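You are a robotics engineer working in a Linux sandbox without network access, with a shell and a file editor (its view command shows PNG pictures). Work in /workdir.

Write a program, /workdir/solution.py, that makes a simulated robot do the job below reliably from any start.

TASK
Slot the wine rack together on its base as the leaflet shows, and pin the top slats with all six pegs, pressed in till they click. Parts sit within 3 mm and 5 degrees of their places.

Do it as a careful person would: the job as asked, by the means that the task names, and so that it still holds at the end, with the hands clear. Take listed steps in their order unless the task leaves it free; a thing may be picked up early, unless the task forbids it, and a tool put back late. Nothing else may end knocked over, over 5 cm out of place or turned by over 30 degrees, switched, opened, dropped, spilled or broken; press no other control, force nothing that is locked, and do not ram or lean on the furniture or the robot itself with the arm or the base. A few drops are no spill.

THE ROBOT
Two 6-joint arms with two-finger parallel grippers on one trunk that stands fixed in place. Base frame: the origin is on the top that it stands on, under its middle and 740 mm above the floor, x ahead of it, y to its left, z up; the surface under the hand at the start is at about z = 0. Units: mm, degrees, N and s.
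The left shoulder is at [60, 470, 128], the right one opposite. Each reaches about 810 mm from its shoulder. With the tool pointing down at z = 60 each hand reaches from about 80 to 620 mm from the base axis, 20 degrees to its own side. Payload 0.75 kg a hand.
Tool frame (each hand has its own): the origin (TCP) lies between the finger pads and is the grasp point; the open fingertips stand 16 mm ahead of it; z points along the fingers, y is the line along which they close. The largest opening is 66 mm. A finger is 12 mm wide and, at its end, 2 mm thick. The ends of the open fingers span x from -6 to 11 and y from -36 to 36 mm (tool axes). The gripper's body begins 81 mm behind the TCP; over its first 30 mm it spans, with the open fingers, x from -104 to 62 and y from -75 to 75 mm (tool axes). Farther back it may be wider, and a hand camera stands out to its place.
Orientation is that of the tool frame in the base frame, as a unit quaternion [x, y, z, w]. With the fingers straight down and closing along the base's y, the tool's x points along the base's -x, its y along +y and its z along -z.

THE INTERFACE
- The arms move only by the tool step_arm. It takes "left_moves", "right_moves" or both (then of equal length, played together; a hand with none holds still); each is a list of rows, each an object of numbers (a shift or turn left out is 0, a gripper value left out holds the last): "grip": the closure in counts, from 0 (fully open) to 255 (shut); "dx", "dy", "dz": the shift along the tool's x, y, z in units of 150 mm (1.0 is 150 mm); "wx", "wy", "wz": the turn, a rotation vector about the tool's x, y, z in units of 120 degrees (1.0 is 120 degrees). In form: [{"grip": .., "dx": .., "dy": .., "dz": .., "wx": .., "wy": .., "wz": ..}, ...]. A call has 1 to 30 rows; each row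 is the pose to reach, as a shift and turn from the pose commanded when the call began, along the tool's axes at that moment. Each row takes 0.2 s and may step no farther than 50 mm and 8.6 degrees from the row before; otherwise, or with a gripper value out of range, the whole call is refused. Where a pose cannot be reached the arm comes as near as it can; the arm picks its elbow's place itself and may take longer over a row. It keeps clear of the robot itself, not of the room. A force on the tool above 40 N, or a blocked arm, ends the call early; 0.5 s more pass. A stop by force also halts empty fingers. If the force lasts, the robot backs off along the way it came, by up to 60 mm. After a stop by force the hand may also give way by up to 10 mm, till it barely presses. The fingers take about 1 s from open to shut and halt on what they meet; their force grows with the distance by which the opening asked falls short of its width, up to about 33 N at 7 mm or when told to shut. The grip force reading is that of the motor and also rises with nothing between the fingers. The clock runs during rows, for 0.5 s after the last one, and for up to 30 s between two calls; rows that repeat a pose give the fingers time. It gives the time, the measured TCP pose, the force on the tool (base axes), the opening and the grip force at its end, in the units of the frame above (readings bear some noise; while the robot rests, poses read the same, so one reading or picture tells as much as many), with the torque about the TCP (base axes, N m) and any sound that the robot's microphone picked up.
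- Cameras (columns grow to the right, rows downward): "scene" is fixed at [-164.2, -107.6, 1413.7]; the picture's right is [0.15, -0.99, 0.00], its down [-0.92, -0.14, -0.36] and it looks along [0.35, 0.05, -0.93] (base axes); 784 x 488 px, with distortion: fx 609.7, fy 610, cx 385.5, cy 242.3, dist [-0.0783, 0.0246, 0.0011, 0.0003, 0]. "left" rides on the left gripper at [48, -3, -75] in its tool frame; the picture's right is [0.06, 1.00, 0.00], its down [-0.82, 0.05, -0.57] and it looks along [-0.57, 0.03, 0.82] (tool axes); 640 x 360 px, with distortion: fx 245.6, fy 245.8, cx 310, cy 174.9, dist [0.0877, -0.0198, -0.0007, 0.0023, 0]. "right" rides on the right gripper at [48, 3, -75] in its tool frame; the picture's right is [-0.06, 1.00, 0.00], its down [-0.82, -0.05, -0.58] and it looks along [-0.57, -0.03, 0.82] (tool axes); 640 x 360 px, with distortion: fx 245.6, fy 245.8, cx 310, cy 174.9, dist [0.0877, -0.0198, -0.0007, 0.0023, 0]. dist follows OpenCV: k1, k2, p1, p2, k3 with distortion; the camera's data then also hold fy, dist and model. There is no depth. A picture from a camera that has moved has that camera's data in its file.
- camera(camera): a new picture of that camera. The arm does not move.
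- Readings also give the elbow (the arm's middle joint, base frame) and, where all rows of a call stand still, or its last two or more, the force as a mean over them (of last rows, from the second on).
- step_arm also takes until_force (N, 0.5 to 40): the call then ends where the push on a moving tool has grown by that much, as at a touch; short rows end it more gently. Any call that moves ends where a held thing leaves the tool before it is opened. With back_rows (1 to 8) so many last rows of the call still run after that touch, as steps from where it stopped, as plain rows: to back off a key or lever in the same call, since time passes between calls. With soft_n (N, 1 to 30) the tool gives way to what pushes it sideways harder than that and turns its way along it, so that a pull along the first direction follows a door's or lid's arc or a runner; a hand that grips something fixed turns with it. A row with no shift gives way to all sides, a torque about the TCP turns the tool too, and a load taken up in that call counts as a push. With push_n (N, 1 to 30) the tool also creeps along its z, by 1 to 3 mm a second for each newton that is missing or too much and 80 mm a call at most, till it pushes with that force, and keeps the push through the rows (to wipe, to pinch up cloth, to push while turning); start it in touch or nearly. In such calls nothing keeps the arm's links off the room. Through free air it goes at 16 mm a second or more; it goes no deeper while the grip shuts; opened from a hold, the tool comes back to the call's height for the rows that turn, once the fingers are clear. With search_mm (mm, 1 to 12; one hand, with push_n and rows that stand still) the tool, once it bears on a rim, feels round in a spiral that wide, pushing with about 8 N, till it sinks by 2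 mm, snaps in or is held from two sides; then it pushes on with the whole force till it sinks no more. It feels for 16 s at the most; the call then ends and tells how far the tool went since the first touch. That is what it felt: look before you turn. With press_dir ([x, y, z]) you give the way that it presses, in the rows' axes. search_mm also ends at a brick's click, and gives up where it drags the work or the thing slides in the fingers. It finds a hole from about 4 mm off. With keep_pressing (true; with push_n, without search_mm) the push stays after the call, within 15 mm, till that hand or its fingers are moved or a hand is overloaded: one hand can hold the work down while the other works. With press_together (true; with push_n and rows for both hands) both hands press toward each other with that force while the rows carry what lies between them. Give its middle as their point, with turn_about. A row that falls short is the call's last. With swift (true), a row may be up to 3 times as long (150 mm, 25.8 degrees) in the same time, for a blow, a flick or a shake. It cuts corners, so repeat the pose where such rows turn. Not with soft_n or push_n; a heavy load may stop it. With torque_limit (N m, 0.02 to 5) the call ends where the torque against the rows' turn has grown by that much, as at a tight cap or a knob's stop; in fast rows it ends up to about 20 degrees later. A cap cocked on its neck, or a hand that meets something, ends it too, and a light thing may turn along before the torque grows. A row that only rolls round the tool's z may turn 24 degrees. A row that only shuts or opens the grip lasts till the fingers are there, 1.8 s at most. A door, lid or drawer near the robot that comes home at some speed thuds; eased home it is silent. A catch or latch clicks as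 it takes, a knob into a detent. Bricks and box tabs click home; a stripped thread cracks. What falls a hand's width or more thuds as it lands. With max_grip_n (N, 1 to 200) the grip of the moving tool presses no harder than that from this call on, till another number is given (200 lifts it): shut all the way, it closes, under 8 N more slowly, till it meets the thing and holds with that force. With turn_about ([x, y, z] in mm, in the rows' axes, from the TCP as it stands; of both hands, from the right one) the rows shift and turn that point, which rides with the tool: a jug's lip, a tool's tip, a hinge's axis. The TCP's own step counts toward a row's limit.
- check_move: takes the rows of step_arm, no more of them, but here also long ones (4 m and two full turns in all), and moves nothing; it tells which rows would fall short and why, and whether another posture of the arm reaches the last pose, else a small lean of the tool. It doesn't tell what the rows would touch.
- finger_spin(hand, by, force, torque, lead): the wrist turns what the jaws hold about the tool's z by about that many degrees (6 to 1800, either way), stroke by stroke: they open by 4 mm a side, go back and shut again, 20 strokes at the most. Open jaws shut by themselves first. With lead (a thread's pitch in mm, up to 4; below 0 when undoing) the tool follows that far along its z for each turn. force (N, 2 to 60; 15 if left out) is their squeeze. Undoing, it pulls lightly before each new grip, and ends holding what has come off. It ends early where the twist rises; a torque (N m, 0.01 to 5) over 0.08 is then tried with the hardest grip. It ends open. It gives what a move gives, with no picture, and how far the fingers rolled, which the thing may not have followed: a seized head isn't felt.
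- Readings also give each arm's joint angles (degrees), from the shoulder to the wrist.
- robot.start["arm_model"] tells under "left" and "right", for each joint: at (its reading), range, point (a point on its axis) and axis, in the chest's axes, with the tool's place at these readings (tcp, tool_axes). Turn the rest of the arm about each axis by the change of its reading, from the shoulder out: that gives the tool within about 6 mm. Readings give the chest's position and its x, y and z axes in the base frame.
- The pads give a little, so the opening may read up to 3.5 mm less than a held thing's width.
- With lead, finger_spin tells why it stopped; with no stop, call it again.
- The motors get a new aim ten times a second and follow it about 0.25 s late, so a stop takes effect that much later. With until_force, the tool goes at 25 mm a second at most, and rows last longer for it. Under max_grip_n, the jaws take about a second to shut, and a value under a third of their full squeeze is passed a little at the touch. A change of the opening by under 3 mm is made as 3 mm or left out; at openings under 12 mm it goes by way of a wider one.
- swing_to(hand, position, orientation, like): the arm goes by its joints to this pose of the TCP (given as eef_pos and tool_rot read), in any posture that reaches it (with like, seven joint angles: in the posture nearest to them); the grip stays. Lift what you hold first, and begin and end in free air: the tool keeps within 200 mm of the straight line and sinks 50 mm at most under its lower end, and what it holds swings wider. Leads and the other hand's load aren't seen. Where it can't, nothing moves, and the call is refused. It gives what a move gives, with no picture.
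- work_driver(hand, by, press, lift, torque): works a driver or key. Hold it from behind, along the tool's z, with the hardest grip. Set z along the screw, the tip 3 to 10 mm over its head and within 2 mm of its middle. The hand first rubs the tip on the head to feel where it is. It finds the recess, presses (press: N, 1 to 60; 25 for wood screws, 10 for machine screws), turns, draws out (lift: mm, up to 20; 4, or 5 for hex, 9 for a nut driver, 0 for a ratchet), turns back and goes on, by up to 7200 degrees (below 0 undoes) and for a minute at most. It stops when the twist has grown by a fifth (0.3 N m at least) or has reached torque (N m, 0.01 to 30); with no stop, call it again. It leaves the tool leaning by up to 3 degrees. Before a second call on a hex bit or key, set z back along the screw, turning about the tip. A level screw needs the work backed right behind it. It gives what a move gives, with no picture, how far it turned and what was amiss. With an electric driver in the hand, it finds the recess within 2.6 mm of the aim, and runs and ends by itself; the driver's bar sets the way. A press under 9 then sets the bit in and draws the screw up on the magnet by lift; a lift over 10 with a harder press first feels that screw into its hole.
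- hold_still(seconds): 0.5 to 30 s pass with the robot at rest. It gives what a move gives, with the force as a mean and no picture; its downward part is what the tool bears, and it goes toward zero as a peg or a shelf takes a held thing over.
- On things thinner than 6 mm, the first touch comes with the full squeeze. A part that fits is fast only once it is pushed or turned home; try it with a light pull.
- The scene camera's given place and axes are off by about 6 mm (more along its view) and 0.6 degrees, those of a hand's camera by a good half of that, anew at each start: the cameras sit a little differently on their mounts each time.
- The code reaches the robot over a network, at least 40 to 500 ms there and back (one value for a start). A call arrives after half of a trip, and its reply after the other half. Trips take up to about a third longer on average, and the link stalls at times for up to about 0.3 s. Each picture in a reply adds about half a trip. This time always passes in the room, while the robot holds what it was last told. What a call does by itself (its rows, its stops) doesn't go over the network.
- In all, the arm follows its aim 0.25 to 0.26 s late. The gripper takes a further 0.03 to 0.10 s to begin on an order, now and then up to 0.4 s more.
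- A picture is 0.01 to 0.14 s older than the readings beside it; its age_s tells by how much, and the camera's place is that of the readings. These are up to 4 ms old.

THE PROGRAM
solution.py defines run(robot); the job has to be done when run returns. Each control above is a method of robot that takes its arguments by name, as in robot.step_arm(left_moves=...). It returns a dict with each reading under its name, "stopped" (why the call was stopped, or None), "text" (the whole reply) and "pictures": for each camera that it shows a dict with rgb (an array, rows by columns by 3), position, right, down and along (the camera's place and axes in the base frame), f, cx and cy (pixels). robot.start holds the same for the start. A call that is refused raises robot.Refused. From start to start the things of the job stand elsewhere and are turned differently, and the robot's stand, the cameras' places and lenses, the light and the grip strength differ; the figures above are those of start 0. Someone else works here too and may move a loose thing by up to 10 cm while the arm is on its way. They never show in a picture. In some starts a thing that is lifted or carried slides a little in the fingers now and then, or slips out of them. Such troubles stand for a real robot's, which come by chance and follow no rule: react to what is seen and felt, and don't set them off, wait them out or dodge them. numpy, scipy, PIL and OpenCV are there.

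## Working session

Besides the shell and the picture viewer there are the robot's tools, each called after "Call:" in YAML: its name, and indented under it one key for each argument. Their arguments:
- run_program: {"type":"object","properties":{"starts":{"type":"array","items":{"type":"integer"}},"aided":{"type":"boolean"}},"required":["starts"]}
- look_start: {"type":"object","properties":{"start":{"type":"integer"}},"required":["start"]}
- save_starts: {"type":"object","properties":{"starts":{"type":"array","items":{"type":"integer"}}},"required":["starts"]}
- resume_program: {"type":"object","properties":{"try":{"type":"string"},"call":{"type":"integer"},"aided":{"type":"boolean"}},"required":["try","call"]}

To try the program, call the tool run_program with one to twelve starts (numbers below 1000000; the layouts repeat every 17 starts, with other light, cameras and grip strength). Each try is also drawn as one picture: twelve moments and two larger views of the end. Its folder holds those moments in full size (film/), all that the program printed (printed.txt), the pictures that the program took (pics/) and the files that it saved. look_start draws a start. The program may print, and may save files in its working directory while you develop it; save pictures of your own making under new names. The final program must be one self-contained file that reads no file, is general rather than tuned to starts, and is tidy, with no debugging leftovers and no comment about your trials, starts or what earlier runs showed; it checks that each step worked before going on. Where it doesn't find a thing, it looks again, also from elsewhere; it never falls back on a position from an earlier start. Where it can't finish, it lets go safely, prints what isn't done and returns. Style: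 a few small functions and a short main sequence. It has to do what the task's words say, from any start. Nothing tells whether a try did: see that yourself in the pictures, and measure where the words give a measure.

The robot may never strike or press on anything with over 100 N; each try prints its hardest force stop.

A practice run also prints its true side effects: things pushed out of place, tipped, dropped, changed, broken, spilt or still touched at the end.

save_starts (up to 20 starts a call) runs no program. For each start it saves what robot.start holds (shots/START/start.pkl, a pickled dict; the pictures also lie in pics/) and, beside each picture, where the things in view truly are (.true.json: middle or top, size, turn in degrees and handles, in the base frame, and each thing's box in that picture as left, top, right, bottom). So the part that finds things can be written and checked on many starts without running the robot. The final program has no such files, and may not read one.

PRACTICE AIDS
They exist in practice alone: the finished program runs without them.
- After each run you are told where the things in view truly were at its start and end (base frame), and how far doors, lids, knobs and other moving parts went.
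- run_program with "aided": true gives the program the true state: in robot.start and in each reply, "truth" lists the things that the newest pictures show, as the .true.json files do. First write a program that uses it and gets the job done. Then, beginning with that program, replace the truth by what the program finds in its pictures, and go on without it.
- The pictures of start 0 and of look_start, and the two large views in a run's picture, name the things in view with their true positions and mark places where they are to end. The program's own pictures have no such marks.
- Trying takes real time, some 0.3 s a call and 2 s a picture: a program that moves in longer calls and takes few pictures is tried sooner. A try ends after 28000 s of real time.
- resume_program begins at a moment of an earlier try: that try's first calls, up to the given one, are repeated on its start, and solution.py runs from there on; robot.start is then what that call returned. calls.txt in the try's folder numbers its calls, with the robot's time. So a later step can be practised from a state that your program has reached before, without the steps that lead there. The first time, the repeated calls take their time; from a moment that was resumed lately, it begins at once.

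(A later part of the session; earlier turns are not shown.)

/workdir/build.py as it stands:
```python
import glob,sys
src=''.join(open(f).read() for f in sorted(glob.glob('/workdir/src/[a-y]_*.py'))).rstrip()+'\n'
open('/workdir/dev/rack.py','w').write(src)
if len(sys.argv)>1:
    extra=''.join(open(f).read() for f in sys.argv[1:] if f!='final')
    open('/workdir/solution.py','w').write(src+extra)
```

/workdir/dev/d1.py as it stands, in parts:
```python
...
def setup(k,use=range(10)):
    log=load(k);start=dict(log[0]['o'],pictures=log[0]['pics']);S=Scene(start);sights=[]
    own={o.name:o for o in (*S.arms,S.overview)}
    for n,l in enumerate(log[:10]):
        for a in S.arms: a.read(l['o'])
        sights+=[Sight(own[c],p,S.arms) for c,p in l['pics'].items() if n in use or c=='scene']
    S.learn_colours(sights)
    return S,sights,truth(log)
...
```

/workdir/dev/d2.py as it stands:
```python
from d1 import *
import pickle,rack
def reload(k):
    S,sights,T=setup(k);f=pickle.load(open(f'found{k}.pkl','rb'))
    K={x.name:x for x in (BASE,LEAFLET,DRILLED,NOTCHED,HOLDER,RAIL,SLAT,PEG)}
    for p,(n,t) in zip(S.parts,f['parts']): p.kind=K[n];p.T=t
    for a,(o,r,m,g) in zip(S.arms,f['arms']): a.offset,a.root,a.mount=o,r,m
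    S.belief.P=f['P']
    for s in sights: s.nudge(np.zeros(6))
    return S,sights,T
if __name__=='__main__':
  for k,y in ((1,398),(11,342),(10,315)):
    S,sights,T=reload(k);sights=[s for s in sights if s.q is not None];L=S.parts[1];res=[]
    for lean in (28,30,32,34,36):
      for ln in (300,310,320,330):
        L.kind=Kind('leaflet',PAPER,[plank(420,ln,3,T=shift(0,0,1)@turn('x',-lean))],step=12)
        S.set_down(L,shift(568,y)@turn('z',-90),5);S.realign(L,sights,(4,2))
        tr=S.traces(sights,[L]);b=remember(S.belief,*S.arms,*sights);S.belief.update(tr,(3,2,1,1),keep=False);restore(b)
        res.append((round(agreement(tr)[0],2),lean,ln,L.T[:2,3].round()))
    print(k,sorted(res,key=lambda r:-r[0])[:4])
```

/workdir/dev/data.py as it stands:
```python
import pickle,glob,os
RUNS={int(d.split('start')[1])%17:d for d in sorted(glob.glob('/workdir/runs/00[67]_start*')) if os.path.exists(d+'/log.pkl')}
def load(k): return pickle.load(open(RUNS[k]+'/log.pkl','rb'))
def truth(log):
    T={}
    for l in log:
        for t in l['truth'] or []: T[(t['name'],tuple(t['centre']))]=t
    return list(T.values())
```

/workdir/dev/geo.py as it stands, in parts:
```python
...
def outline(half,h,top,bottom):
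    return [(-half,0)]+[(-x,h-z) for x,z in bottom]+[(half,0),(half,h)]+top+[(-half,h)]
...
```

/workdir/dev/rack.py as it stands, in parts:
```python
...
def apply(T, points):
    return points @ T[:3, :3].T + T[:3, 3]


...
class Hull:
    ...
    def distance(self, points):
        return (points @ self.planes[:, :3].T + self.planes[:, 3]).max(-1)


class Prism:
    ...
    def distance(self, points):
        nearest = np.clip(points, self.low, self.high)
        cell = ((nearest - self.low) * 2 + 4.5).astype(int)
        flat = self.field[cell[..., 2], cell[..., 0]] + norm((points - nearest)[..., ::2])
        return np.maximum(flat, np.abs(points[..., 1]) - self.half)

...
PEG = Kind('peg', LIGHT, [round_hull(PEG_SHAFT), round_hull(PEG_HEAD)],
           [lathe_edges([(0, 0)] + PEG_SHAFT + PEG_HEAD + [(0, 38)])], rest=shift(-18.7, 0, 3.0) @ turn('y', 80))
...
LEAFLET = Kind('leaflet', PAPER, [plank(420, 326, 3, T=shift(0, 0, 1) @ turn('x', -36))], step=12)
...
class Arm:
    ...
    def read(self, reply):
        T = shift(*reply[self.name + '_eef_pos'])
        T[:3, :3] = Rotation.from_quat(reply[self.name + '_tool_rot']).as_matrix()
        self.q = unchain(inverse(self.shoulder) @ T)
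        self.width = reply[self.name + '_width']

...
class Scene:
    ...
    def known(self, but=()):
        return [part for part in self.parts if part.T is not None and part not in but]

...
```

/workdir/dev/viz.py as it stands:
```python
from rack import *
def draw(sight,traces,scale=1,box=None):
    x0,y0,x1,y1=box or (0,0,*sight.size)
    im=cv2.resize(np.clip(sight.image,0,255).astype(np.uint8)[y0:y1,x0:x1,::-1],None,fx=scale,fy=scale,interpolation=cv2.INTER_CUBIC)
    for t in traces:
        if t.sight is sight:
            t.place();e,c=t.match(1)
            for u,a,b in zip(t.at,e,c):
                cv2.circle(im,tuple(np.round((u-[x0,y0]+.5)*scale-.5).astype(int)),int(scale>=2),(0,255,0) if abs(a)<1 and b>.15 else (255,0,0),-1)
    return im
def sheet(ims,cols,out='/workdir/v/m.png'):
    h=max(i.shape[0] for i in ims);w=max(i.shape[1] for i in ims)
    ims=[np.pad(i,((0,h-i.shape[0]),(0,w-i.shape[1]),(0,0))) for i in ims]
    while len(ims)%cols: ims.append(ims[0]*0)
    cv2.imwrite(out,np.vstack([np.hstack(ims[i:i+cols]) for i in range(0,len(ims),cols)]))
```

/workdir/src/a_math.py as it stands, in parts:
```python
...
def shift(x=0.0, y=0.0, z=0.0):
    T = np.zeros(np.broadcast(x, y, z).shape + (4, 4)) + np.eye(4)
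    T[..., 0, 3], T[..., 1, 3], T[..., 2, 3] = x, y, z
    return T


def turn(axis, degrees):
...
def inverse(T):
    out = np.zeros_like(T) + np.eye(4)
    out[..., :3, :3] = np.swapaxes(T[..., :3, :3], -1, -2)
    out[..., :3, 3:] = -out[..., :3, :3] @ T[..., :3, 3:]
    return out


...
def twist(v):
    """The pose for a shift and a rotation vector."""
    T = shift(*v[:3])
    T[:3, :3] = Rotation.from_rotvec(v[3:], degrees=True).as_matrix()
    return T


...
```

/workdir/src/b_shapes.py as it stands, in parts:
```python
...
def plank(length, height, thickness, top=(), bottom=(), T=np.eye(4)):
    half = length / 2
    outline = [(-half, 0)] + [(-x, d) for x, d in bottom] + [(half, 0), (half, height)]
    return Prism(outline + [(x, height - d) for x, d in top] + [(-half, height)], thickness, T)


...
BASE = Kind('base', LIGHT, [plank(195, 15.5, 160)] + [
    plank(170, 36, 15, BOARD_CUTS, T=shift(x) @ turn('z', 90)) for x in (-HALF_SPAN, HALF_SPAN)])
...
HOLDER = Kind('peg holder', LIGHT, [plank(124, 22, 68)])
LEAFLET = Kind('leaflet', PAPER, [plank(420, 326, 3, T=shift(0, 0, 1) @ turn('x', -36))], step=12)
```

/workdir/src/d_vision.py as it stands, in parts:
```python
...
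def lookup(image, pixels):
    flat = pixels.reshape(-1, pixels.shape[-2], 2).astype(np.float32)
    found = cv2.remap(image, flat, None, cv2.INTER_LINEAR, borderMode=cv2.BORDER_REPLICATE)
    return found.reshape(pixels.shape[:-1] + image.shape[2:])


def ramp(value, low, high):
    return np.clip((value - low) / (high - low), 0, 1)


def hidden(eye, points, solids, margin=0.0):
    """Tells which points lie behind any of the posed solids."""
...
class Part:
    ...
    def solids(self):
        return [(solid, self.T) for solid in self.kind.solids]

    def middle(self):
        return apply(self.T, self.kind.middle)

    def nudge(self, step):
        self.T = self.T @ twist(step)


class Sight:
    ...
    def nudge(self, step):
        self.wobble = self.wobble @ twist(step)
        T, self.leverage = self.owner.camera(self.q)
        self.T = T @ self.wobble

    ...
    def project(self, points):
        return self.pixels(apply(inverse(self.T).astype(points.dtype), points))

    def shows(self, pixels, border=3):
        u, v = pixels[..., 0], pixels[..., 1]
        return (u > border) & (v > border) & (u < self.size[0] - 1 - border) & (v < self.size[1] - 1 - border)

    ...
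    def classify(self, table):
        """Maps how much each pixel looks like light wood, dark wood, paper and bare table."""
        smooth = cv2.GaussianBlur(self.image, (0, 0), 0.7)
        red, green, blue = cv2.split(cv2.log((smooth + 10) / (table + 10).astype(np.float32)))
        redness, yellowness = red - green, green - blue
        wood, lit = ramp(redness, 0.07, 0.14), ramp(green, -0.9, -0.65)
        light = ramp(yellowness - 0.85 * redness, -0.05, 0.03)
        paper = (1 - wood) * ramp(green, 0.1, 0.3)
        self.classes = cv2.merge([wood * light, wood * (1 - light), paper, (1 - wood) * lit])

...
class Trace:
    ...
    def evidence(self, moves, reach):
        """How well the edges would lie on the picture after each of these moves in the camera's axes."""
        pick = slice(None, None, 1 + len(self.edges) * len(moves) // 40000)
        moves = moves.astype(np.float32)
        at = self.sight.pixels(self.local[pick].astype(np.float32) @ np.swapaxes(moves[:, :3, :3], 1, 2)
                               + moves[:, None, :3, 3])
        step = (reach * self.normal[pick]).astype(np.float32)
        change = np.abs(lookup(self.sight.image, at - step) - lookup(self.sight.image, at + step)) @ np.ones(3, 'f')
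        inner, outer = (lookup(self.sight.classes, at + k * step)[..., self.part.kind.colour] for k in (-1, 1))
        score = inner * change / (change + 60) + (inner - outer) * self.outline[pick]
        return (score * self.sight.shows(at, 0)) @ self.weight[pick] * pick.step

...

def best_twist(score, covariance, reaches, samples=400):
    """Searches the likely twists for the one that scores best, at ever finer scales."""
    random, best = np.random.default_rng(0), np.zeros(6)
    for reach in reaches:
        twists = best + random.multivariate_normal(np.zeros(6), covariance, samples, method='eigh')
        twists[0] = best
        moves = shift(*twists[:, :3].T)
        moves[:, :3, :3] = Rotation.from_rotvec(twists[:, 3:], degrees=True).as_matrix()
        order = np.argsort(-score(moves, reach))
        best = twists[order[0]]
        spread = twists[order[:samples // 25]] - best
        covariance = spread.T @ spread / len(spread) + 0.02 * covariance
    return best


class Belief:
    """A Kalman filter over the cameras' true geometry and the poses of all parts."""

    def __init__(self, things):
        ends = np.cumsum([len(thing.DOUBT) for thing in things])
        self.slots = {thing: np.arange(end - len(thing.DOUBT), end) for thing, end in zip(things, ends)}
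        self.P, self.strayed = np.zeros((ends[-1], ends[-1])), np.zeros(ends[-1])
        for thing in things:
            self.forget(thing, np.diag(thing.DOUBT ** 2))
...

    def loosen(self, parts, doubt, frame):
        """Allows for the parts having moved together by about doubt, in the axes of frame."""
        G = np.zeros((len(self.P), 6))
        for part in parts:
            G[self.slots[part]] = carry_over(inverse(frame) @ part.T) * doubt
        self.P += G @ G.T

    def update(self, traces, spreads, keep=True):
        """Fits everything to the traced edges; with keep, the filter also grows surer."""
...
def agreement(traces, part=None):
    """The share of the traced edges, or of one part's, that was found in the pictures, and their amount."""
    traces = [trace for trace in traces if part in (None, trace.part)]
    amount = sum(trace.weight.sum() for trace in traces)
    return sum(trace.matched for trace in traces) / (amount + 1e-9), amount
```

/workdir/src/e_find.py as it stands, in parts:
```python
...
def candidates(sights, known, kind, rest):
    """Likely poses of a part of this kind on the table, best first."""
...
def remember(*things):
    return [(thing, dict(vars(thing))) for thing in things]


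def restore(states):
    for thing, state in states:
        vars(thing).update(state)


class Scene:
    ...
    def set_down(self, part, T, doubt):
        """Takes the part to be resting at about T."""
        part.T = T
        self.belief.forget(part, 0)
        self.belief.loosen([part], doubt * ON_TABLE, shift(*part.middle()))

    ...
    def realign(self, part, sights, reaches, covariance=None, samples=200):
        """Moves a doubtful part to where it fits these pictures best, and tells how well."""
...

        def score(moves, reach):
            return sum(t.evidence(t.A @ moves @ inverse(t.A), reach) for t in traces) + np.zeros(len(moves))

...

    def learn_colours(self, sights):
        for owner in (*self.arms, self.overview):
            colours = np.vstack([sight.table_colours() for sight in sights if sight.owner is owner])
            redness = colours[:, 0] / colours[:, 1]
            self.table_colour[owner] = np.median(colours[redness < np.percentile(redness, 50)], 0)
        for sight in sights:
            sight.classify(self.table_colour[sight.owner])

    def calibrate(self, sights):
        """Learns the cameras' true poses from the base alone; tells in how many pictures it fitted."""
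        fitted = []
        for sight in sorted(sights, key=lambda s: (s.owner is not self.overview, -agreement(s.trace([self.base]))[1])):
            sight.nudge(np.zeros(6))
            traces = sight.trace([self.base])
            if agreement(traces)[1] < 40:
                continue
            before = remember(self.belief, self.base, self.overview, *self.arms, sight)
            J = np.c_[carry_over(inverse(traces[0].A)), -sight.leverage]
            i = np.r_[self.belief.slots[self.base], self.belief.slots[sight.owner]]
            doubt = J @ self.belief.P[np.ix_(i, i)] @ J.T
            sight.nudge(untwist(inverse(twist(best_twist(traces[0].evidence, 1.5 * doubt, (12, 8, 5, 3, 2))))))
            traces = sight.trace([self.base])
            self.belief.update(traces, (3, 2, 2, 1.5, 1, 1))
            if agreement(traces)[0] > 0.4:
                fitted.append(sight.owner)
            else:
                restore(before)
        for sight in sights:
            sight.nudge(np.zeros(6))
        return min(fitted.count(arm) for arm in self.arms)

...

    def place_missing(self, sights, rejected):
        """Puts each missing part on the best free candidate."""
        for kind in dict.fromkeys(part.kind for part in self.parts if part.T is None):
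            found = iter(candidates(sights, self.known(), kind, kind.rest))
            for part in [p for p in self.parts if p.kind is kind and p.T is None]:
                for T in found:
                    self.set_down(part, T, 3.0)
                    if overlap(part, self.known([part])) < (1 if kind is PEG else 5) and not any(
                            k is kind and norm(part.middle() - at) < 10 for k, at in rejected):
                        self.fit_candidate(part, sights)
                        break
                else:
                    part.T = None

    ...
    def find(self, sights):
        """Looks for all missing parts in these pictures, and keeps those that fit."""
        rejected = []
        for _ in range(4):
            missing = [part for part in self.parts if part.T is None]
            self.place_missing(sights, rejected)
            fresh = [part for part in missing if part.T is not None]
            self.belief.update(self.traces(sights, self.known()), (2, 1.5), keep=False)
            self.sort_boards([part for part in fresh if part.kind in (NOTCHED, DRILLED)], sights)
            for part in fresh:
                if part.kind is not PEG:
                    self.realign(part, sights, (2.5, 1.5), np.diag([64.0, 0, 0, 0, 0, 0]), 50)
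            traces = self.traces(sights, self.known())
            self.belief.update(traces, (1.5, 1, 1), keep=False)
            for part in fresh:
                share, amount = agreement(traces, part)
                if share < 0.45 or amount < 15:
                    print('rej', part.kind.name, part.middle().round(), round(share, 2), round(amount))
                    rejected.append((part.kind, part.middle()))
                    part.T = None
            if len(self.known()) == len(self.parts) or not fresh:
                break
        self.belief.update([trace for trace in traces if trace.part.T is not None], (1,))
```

```bash
cd /workdir && python3 - <<'E'
p='src/a_math.py';s=open(p).read()
s=s.replace("""    T = shift(*v[:3])
    T[:3, :3] = Rotation.from_rotvec(v[3:], degrees=True).as_matrix()""","""    T = shift(v[..., 0], v[..., 1], v[..., 2])
    T[..., :3, :3] = Rotation.from_rotvec(v[..., 3:], degrees=True).as_matrix()""")
open(p,'w').write(s)
p='src/b_shapes.py';s=open(p).read()
s=s.replace("plank(420, 326, 3, T=shift(0, 0, 1) @ turn('x', -36))","plank(420, 306, 3, T=shift(0, 0, 1) @ turn('x', -30))")
open(p,'w').write(s)
p='src/d_vision.py';s=open(p).read()
a=s.index("        inner, outer = (lookup");b=s.index("        return (score * self.sight.shows")
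s=s[:a]+"""        inner, outer = (lookup(self.sight.classes, at + k * step) for k in (-1, 1))
        anything, colour = np.float32([1, 1, 0, 1]), np.eye(4, dtype='f')[self.part.kind.colour]
        edge = outer @ anything * change / (change + 60) + outer @ (anything - colour) * self.outline[pick]
        score = inner @ colour * edge - 0.3 * inner @ (anything - colour)
"""+s[b:]
a=s.index("def best_twist(");b=s.index("class Belief")
s=s[:a]+'''def best_step(score, covariance, reaches, samples, seed=0):
    """Searches the likely steps for the one that scores best, at ever finer scales."""
    random, best = np.random.default_rng(seed), np.zeros(len(covariance))
    centre = best
    for reach in reaches:
        steps = random.multivariate_normal(centre, covariance, samples, method='eigh', check_valid='ignore')
        steps[:2] = best, centre
        elite = steps[np.argsort(-score(steps, reach))[:samples // 16]]
        best, centre = elite[0], elite[:len(elite) // 2].mean(0)
        covariance = 0.8 * (elite - centre).T @ (elite - centre) / len(elite) + 0.1 * covariance
    return best


'''+s[b:]
open(p,'w').write(s)
p='src/e_find.py';s=open(p).read()
a=s.index("        def score(moves, reach):");b=s.index("    def learn_colours")
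s=s[:a]+'''        def score(steps, reach):
            moves = twist(steps)
            return sum(t.evidence(t.A @ moves @ inverse(t.A), reach) for t in traces) + np.zeros(len(steps))

        best = best_step(score, self.belief.covariance(part) if covariance is None else covariance, reaches, samples)
        part.nudge(best)
        return score(best[None], 1.5)[0] / (agreement(traces)[1] + 20)

'''+s[b:]
a=s.index("    def calibrate(");b=s.index("    def place_missing")
s=s[:a]+'''    def calibrate(self, arm, sights, seed):
        """Learns the arm's true geometry from its pictures of the base; tells how well they fit then."""
        for share, reaches in ((1.0, (14, 12, 10, 8, 6)), (0.1, (6, 5, 4, 3, 2, 2))):
            traces = self.traces(sights, [self.base])
            step = best_step(lambda steps, reach: sum(t.evidence(twist(-steps @ t.sight.leverage.T), reach)
                                                      for t in traces) + np.zeros(len(steps)),
                             share * self.belief.covariance(arm), reaches, 400, seed)
            self.belief.push(arm, step)
            for sight in sights:
                sight.nudge(np.zeros(6))
        self.belief.update(self.traces(sights, [self.base]), (3, 2, 2), keep=False)
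        traces = self.traces(sights, [self.base])
        self.belief.update(traces, (1.5, 1, 1), keep=False)
        print(arm.name[0], '%.2f' % agreement(traces)[0], end=' ')
        return agreement(traces)[0]

    def find_base(self, sights):
        """Finds the base in the overview and calibrates both arms on it."""
        overviews, guesses = [sight for sight in sights if sight.owner is self.overview], []
        for source in (overviews, sights):
            for T in candidates(source, [], BASE, BASE.rest)[:4]:
                self.set_down(self.base, T, 15.0)
                guesses.append((self.realign(self.base, overviews[-2:], (6, 4, 2.5, 1.5)), self.base.T))
        for _, T in sorted(guesses, key=lambda guess: -guess[0])[:3]:
            self.set_down(self.base, T, 15.0)
            before = remember(self.belief, self.overview, *self.arms, *sights)
            self.belief.update(self.traces(overviews, [self.base]), (2, 1, 1))
            if all(self.calibrate_surely(arm, [s for s in sights if s.owner is arm]) for arm in self.arms):
                return
            restore(before)
        self.base.T = None

    def calibrate_surely(self, arm, sights):
        things = self.belief, self.base, self.overview, *self.arms, *sights
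        before, tries = remember(*things), []
        while len(tries) < 5 and not any(fit > 0.75 for fit, _ in tries):
            restore(before)
            tries.append((self.calibrate(arm, sights, len(tries)), remember(*things)))
        fit, state = max(tries, key=lambda attempt: attempt[0])
        restore(state)
        self.belief.update(self.traces(sights, [self.base]), (1,))
        return fit > 0.55

'''+s[b:]
s=s.replace("print('rej', part.kind.name, part.middle().round(), round(share, 2), round(amount))","print('rej', part.kind.name[:4], round(share, 2), end=' ')")
open(p,'w').write(s)
p='src/d_vision.py';s=open(p).read()
s=s.replace("""    def loosen(""","""    def push(self, thing, step):
        thing.nudge(step)
        self.strayed = self.strayed.copy()
        self.strayed[self.slots[thing]] += step

    def loosen(""")
open(p,'w').write(s)
E
python3 build.py; cd dev; cat > all.sh <<'E'
(python3 $1 0 1 2 3 4 5 6 7 8 > /tmp/a.txt 2>&1 &  python3 $1 9 10 11 12 13 14 15 16 >/tmp/b.txt 2>&1; wait); cat /tmp/a.txt /tmp/b.txt | cut -c1-330
E
bash all.sh d1.py
```

```text
l 0.90 r 0.82 0 base [-1.6  0.   0. ] [-0.3  0.3] [] 3.9 12.4 scene 0.86 [array([566.3, 296. ])]
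     b86 l76 n85 d86 d85 n87 p81 r84 r87 r86 r87 s78 s95 s92 p82 p73 p70 p76 p79 p78
l 0.74 l 0.72 l 0.74 l 0.70 l 0.78 r 0.58 r 0.44 r 0.43 r 0.47 r 0.39 rej leaf 0.39 rej rail 0.16 rej slat 0.24 rej peg 0.0 rej peg 0.39 rej leaf 0.06 1 base [ 4.5 -0.  -0. ] [ 2.7 -1. ] [] 6.9 21.0 scene 0.90 [array([567.6, 400.9])]
     b73 l83 n75 d70 d74 n78 p82 r83 r86 r87 r83 s90 s94 s90 p78 p66 p75 p51 p65 p62
l 0.82 r 0.51 r 0.50 r 0.50 r 0.46 r 0.51 l 0.82 r 0.49 r 0.41 r 0.50 r 0.45 r 0.44 l 0.13 l 0.17 l 0.16 l 0.14 l 0.13 2 NO BASE
l 0.80 r 0.78 3 base [7.5 0.7 0. ] [7.9 0.1] [] 3.8 12.2 scene 0.86 [array([567.8, 269. ])]
     b79 l68 n83 n83 d79 d80 p82 r83 r88 r84 r86 s96 s90 s89 p74 p81 p82 p71 p73 p70
l 0.85 r 0.78 rej leaf 0.38 4 base [ 0.9 -3.1 -0.2] [ 0.1 -3.9] [] 4.0 14.9 scene 0.78 [array([562.3, 169.6])]
     b81 l47 n84 n86 d82 d80 p82 r87 r86 r83 r83 s81 s82 s85 p73 p75 p78 p71 p78 p78
l 0.65 l 0.65 l 0.66 l 0.66 l 0.65 r 0.70 r 0.65 r 0.66 r 0.70 r 0.70 rej leaf 0.08 5 base [ 2.2 -0.1 -0. ] [ 2.  -1.1] [] 7.3 15.3 scene 0.86 [array([551. , 352.1])]
     b69 l67 n86 d84 d85 n87 p85 r85 r84 r87 r86 s93 s93 s87 p68 p71 p72 p73 p71 p65
l 0.91 r 0.77 rej notc 0.25 rej peg  0.24 rej peg 0.44 6 base [0.1 2.9 0.1] [1.  2.8] [] 4.2 19.3 scene 0.85 [array([549.6, 295.4])]
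     b84 l76 n75 d79 d80 n79 p83 r81 r85 r83 r85 s85 s80 s76 p74 p77 p66 p71 p72 p80
l 0.78 r 0.39 r 0.36 r 0.44 r 0.43 r 0.39 l 0.79 r 0.41 r 0.37 r 0.43 r 0.36 r 0.43 l 0.45 l 0.45 l 0.45 l 0.43 l 0.44 7 NO BASE
l 0.81 r 0.57 r 0.57 r 0.70 r 0.72 r 0.72 rej dril 0.33 rej dril 0.25 rej dril 0.25 rej dril 0.25 8 base [-2.2  3.  -0. ] [-0.3  2.6] [('drilled board', array([ 334., -105.]))] 5.5 23.2 scene 0.80 [array([561.9, 397.9])]
     b80 l45 n74 d72 n78 drilled board? p91 r83 r85 r89 r78 s91 s85 s86 p71 p70 p79 p62 p73 p80
l 0.91 r 0.72 r 0.72 r 0.72 r 0.72 r 0.72 rej peg 0.4 9 base [-2.2 -0.7  0.1] [-3.8 -0.9] [] 5.2 14.3 scene 0.87 [array([564.4, 340.4])]
     b84 l83 n81 n85 d81 d81 p85 r83 r82 r85 r88 s85 s86 s84 p78 p48 p46 p71 p75 p74
l 0.84 r 0.80 10 base [0.3 0.6 0.2] [-1.2  1. ] [] 4.0 12.6 scene 0.84 [array([570.7, 300.4])]
     b82 l77 d80 n84 n89 d81 p91 r85 r86 r87 r86 s85 s90 s78 p63 p76 p63 p74 p58 p73
l 0.86 r 0.73 r 0.73 r 0.74 r 0.57 r 0.73 11 base [ 0.7  3.6 -0.2] [0.6 3.7] [] 5.3 12.2 scene 0.86 [array([571.6, 355.9])]
     b82 l78 n84 d81 d79 n85 p86 r86 r83 r85 r83 s94 s98 s78 p68 p56 p67 p73 p78 p71
l 0.63 l 0.66 l 0.66 l 0.66 l 0.66 r 0.60 r 0.35 r 0.52 r 0.66 r 0.45 rej leaf 0.07 rej leaf 0.16 rej leaf 0.18 rej leaf 0.17 12 base [ 1.6 -1.1  0.1] [ 0.1 -1.9] [] 7.1 18.9 scene 0.85 []
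     b67 leaflet? d82 n79 d82 n85 p80 r87 r85 r84 r85 s86 s87 s82 p71 p63 p75 p70 p69 p63
l 0.71 l 0.71 l 0.71 l 0.71 l 0.71 r 0.53 r 0.52 r 0.49 r 0.51 r 0.45 l 0.71 l 0.40 l 0.71 l 0.71 l 0.71 r 0.52 r 0.52 r 0.53 r 0.48 r 0.50 l 0.32 l 0.33 l 0.32 l 0.32 l 0.32 13 NO BASE
l 0.37 l 0.45 l 0.44 l 0.53 l 0.40 l 0.36 l 0.45 l 0.42 l 0.44 l 0.38 l 0.20 l 0.20 l 0.19 l 0.23 l 0.20 14 NO BASE
l 0.58 l 0.77 r 0.87 rej rail 0.25 rej slat 0.14 15 base [ 2.5 -3.4  0.1] [ 2.8 -3.9] [('peg', array([ 385., -418.]))] 4.4 18.5 scene 0.83 [array([569.7, 246.9])]
     b82 l76 n85 d81 d82 n88 p88 r88 r83 r82 r81 s92 s85 s97 p66 p70 p70 p65 p68 p61
l 0.69 l 0.70 l 0.70 l 0.70 l 0.69 r 0.51 r 0.54 r 0.55 r 0.52 r 0.54 l 0.69 l 0.69 l 0.70 l 0.72 l 0.70 r 0.56 r 0.55 r 0.55 r 0.55 r 0.54 rej leaf 0.13 rej peg 0.42 rej peg 0.7 rej peg 0.42 rej leaf 0.14 rej peg 0.42 rej leaf 0.12 rej leaf 0.11 16 base [ 2.5  1.9 -0.1] [3.3 1.1] [('peg', array([466.,  22.]))] 11.8 21.1 scene 0
     b62 leaflet? n85 d84 d83 n87 p92 r70 r77 r79 r83 s86 s83 s52 p60 p69 p70 p30 p58 p63
```

```bash
cd /workdir/dev && cat > d3.py <<'E'
from d1 import *
ims=[]
for k,h in ((7,1),(14,0)):
    S,sights,T=setup(k)
    b=[t for t in T if 'base' in t['name']][0]
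    S.set_down(S.base,shift(*b['centre'][:2])@turn('z',b['yaw']),2)
    ss=[s for s in sights if s.owner is S.arms[h]];S.calibrate_surely(S.arms[h],ss);print(S.arms[h].offset)
    tr=S.traces(ss,[S.base])
    ims+=[cv2.resize(draw(s,tr),(512,288),interpolation=cv2.INTER_AREA) for s in ss[:8]]
sheet(ims,4)
E
python3 d3.py
```

```text
r 0.36 r 0.42 r 0.43 r 0.40 r 0.40 [ 0.6  1.  -1.1  0.7  0.6 -3. ]
l 0.50 l 0.50 l 0.37 l 0.32 l 0.49 [-2.7  1.2 -0.5  5.3 -0.3 -3.6]
```

View /workdir/v/m.png

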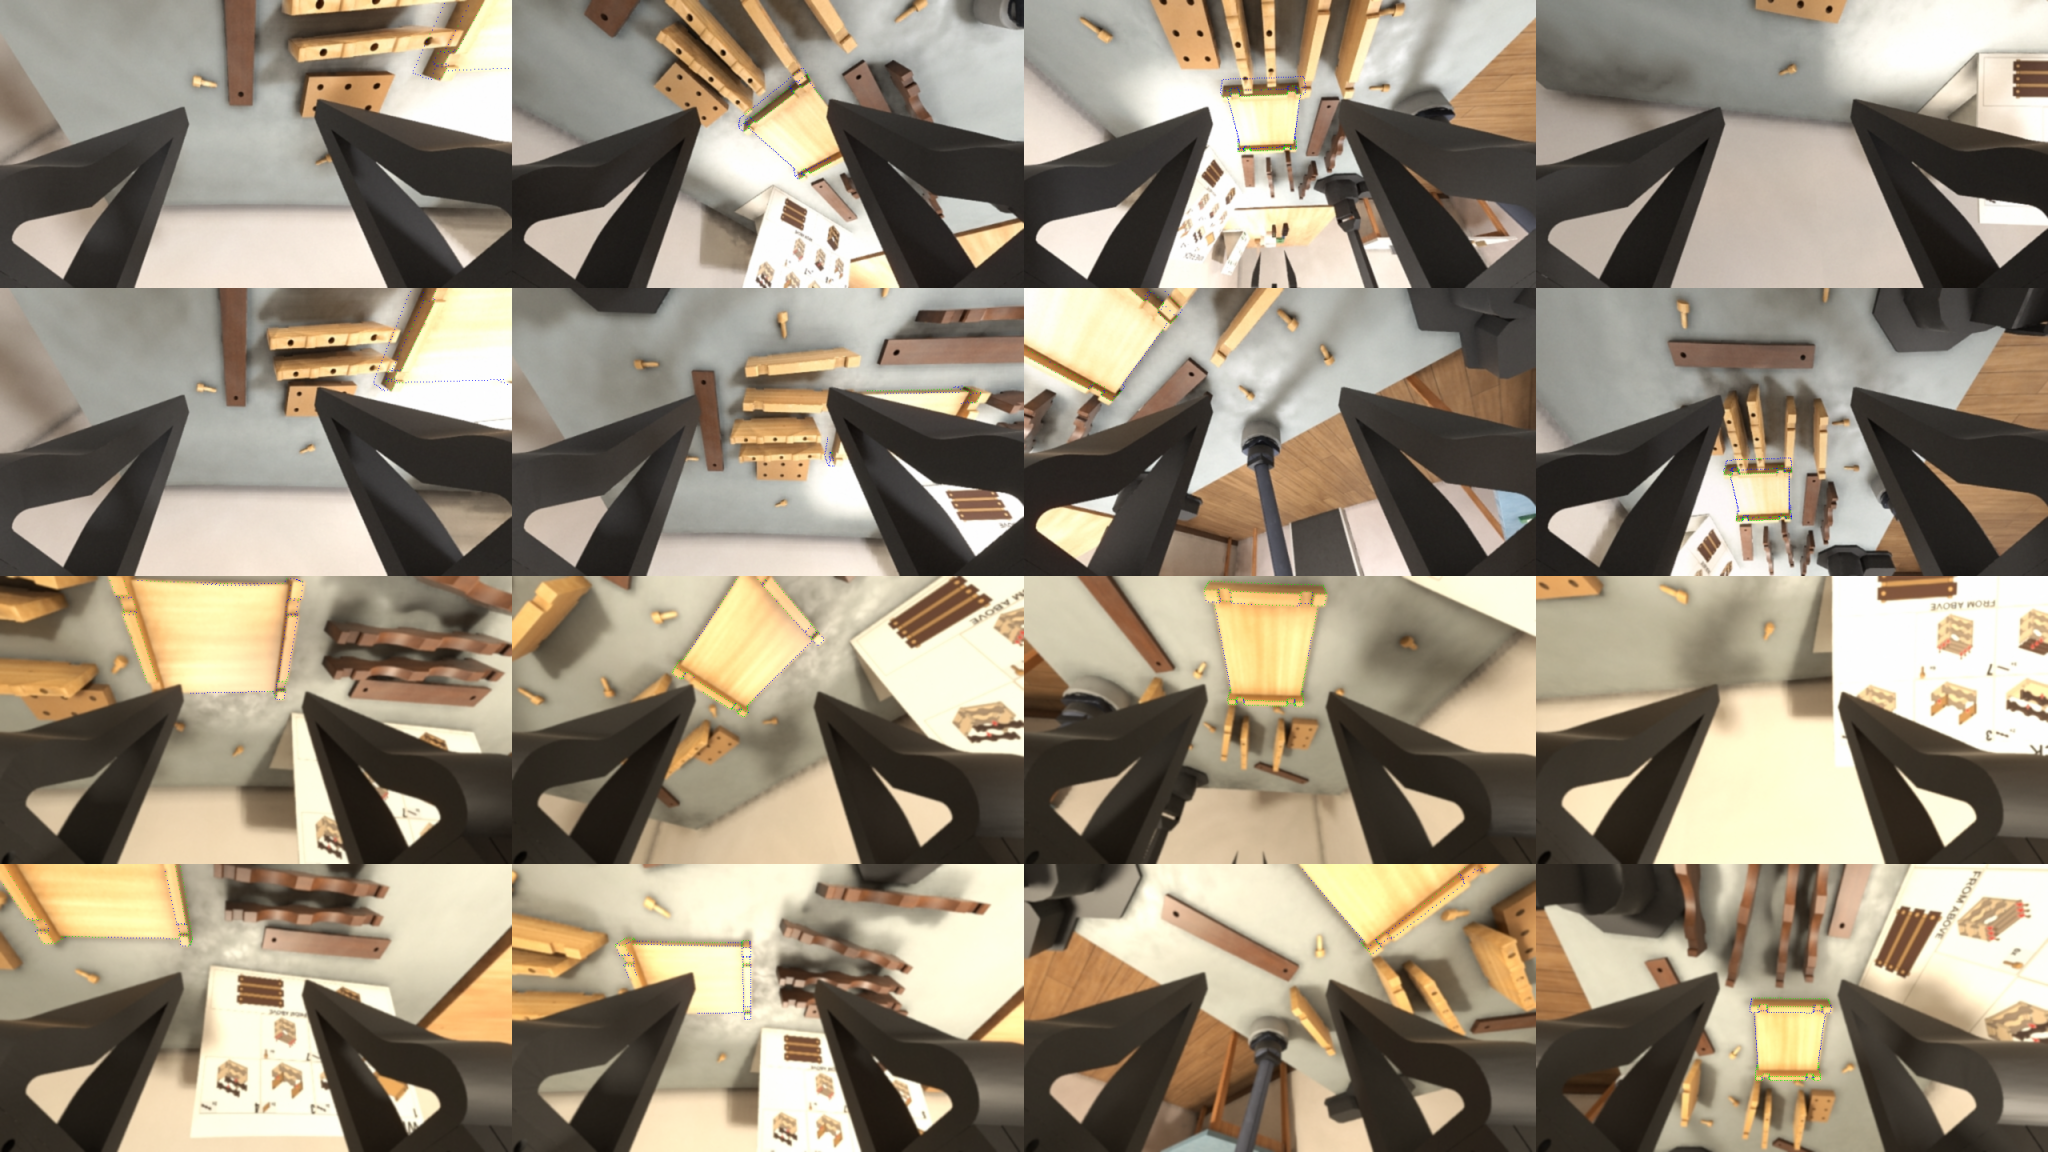

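```bash
cd /workdir && python3 - <<'E'
p='src/d_vision.py';s=open(p).read()
s=s.replace("""        wood, lit = ramp(redness, 0.07, 0.14), ramp(green, -0.9, -0.65)
""","""        wood = np.maximum(ramp(redness, 0.07, 0.14), ramp(yellowness, 0.08, 0.18) * ramp(smooth[..., 0], 225, 245))
        lit = ramp(green, -0.9, -0.65)
""")
open(p,'w').write(s)
E
python3 build.py; cd dev; cat > d4.py <<'E'
from d2 import *
out=[]
rng=np.random.default_rng(0)
for k in (0,1,3,4,5,6,8,9,10,11,12,15):
    S,sights,T=reload(k);sol=[s for p in S.known() for s in p.solids()]
    for s in sights:
        if s.q is None: continue
        rob=[x for a,q in s.postures for x in a.solids(q) if x[0].distance(apply(inverse(x[1]),s.T[:3,3]))>4]
        sm=cv2.GaussianBlur(s.image,(0,0),.7);eye=s.T[:3,3]
        sets=[(3,np.c_[rng.uniform(60,760,600),rng.uniform(-600,650,600),np.zeros(600)],None)]
        for p in S.known():
            if p.kind is PEG: continue
            P=rng.uniform(p.kind.low,p.kind.high,(600,3));P=P[p.kind.distance(P)<-4.5] if p.kind is not LEAFLET else apply(p.kind.solids[0].T,rng.uniform([-200,0,8],[200,0,300],(100,3)))
            sets.append((p.kind.colour,apply(p.T,P[:40]),p))
        for c,P,p in sets:
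            if not len(P): continue
            oth=[x for o in S.known() if o is not p for x in o.solids()]
            u=s.project(P);ok=s.shows(u)&(apply(inverse(s.T),P)[:,2]>30)&~hidden(eye,P,rob+oth,5)
            if ok.any():
                col=lookup(sm,u[ok]);l=np.log((col+10)/(S.table_colour[s.owner]+10))
                out.append(np.c_[0*l[:,0]+c,l[:,0]-l[:,1],l[:,1]-l[:,2],l[:,1],col,lookup(s.classes,u[ok]),0*l[:,0]+k])
D=np.vstack(out);np.save('colours.npy',D)
ims=[]
for lo,hi in ((0,90),(90,235),(235,256)):
    im=np.full((600,600,3),255,np.uint8)
    for c,colr in ((3,(120,120,120)),(2,(255,120,0)),(0,(0,170,255)),(1,(40,40,160))):
        d=D[(D[:,0]==c)&(D[:,4]>=lo)&(D[:,4]<hi)];d=d[rng.permutation(len(d))[:5000]]
        for x,y in d[:,1:3]: cv2.circle(im,(int(100+x*600),int(500-y*600)),0,colr,-1)
    for v in np.arange(0,.8,.1): cv2.line(im,(int(100+v*600),0),(int(100+v*600),8),(0,0,0));cv2.line(im,(0,int(500-v*600)),(8,int(500-v*600)),(0,0,0))
    ims.append(im)
sheet(ims,3)
for c in range(4): print(c,(D[:,0]==c).sum(),D[D[:,0]==c,7:11].mean(0).round(2).tolist(),np.percentile(D[D[:,0]==c,3],[2,10,50,90,98]).round(2).tolist())
E
python3 d4.py
```

```text
0 21653 [0.9800000190734863, 0.0, 0.019999999552965164, 0.019999999552965164] [-0.83, -0.44, -0.02, 0.25, 0.36]
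1 18130 [0.009999999776482582, 0.9599999785423279, 0.009999999776482582, 0.019999999552965164] [-1.27, -1.03, -0.59, -0.21, 0.07]
2 1687 [0.11999999731779099, 0.10999999940395355, 0.5699999928474426, 0.7699999809265137] [-1.09, -0.58, 0.27, 0.44, 0.49]
3 22719 [0.009999999776482582, 0.0, 0.12999999523162842, 0.9399999976158142] [-1.16, -0.46, -0.04, 0.23, 0.35]
```

View /workdir/v/m.png

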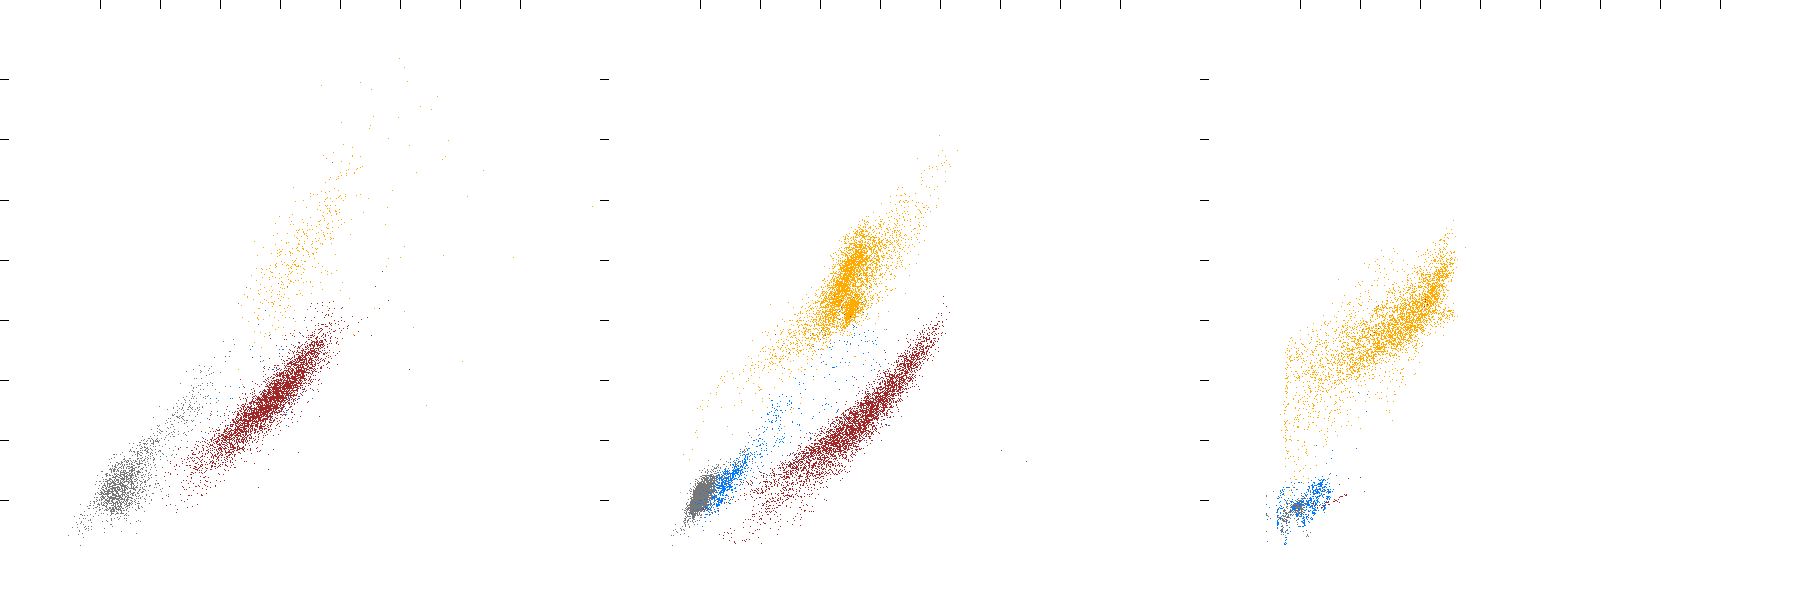

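```bash
cd /workdir; ls; wc -l src/*.py
```

```text
build.py
dev
pics
runs
shots
solution.py
src
start0
v
   78 src/a_math.py
  132 src/b_shapes.py
  126 src/c_arm.py
  260 src/d_vision.py
  232 src/e_find.py
  828 total
```

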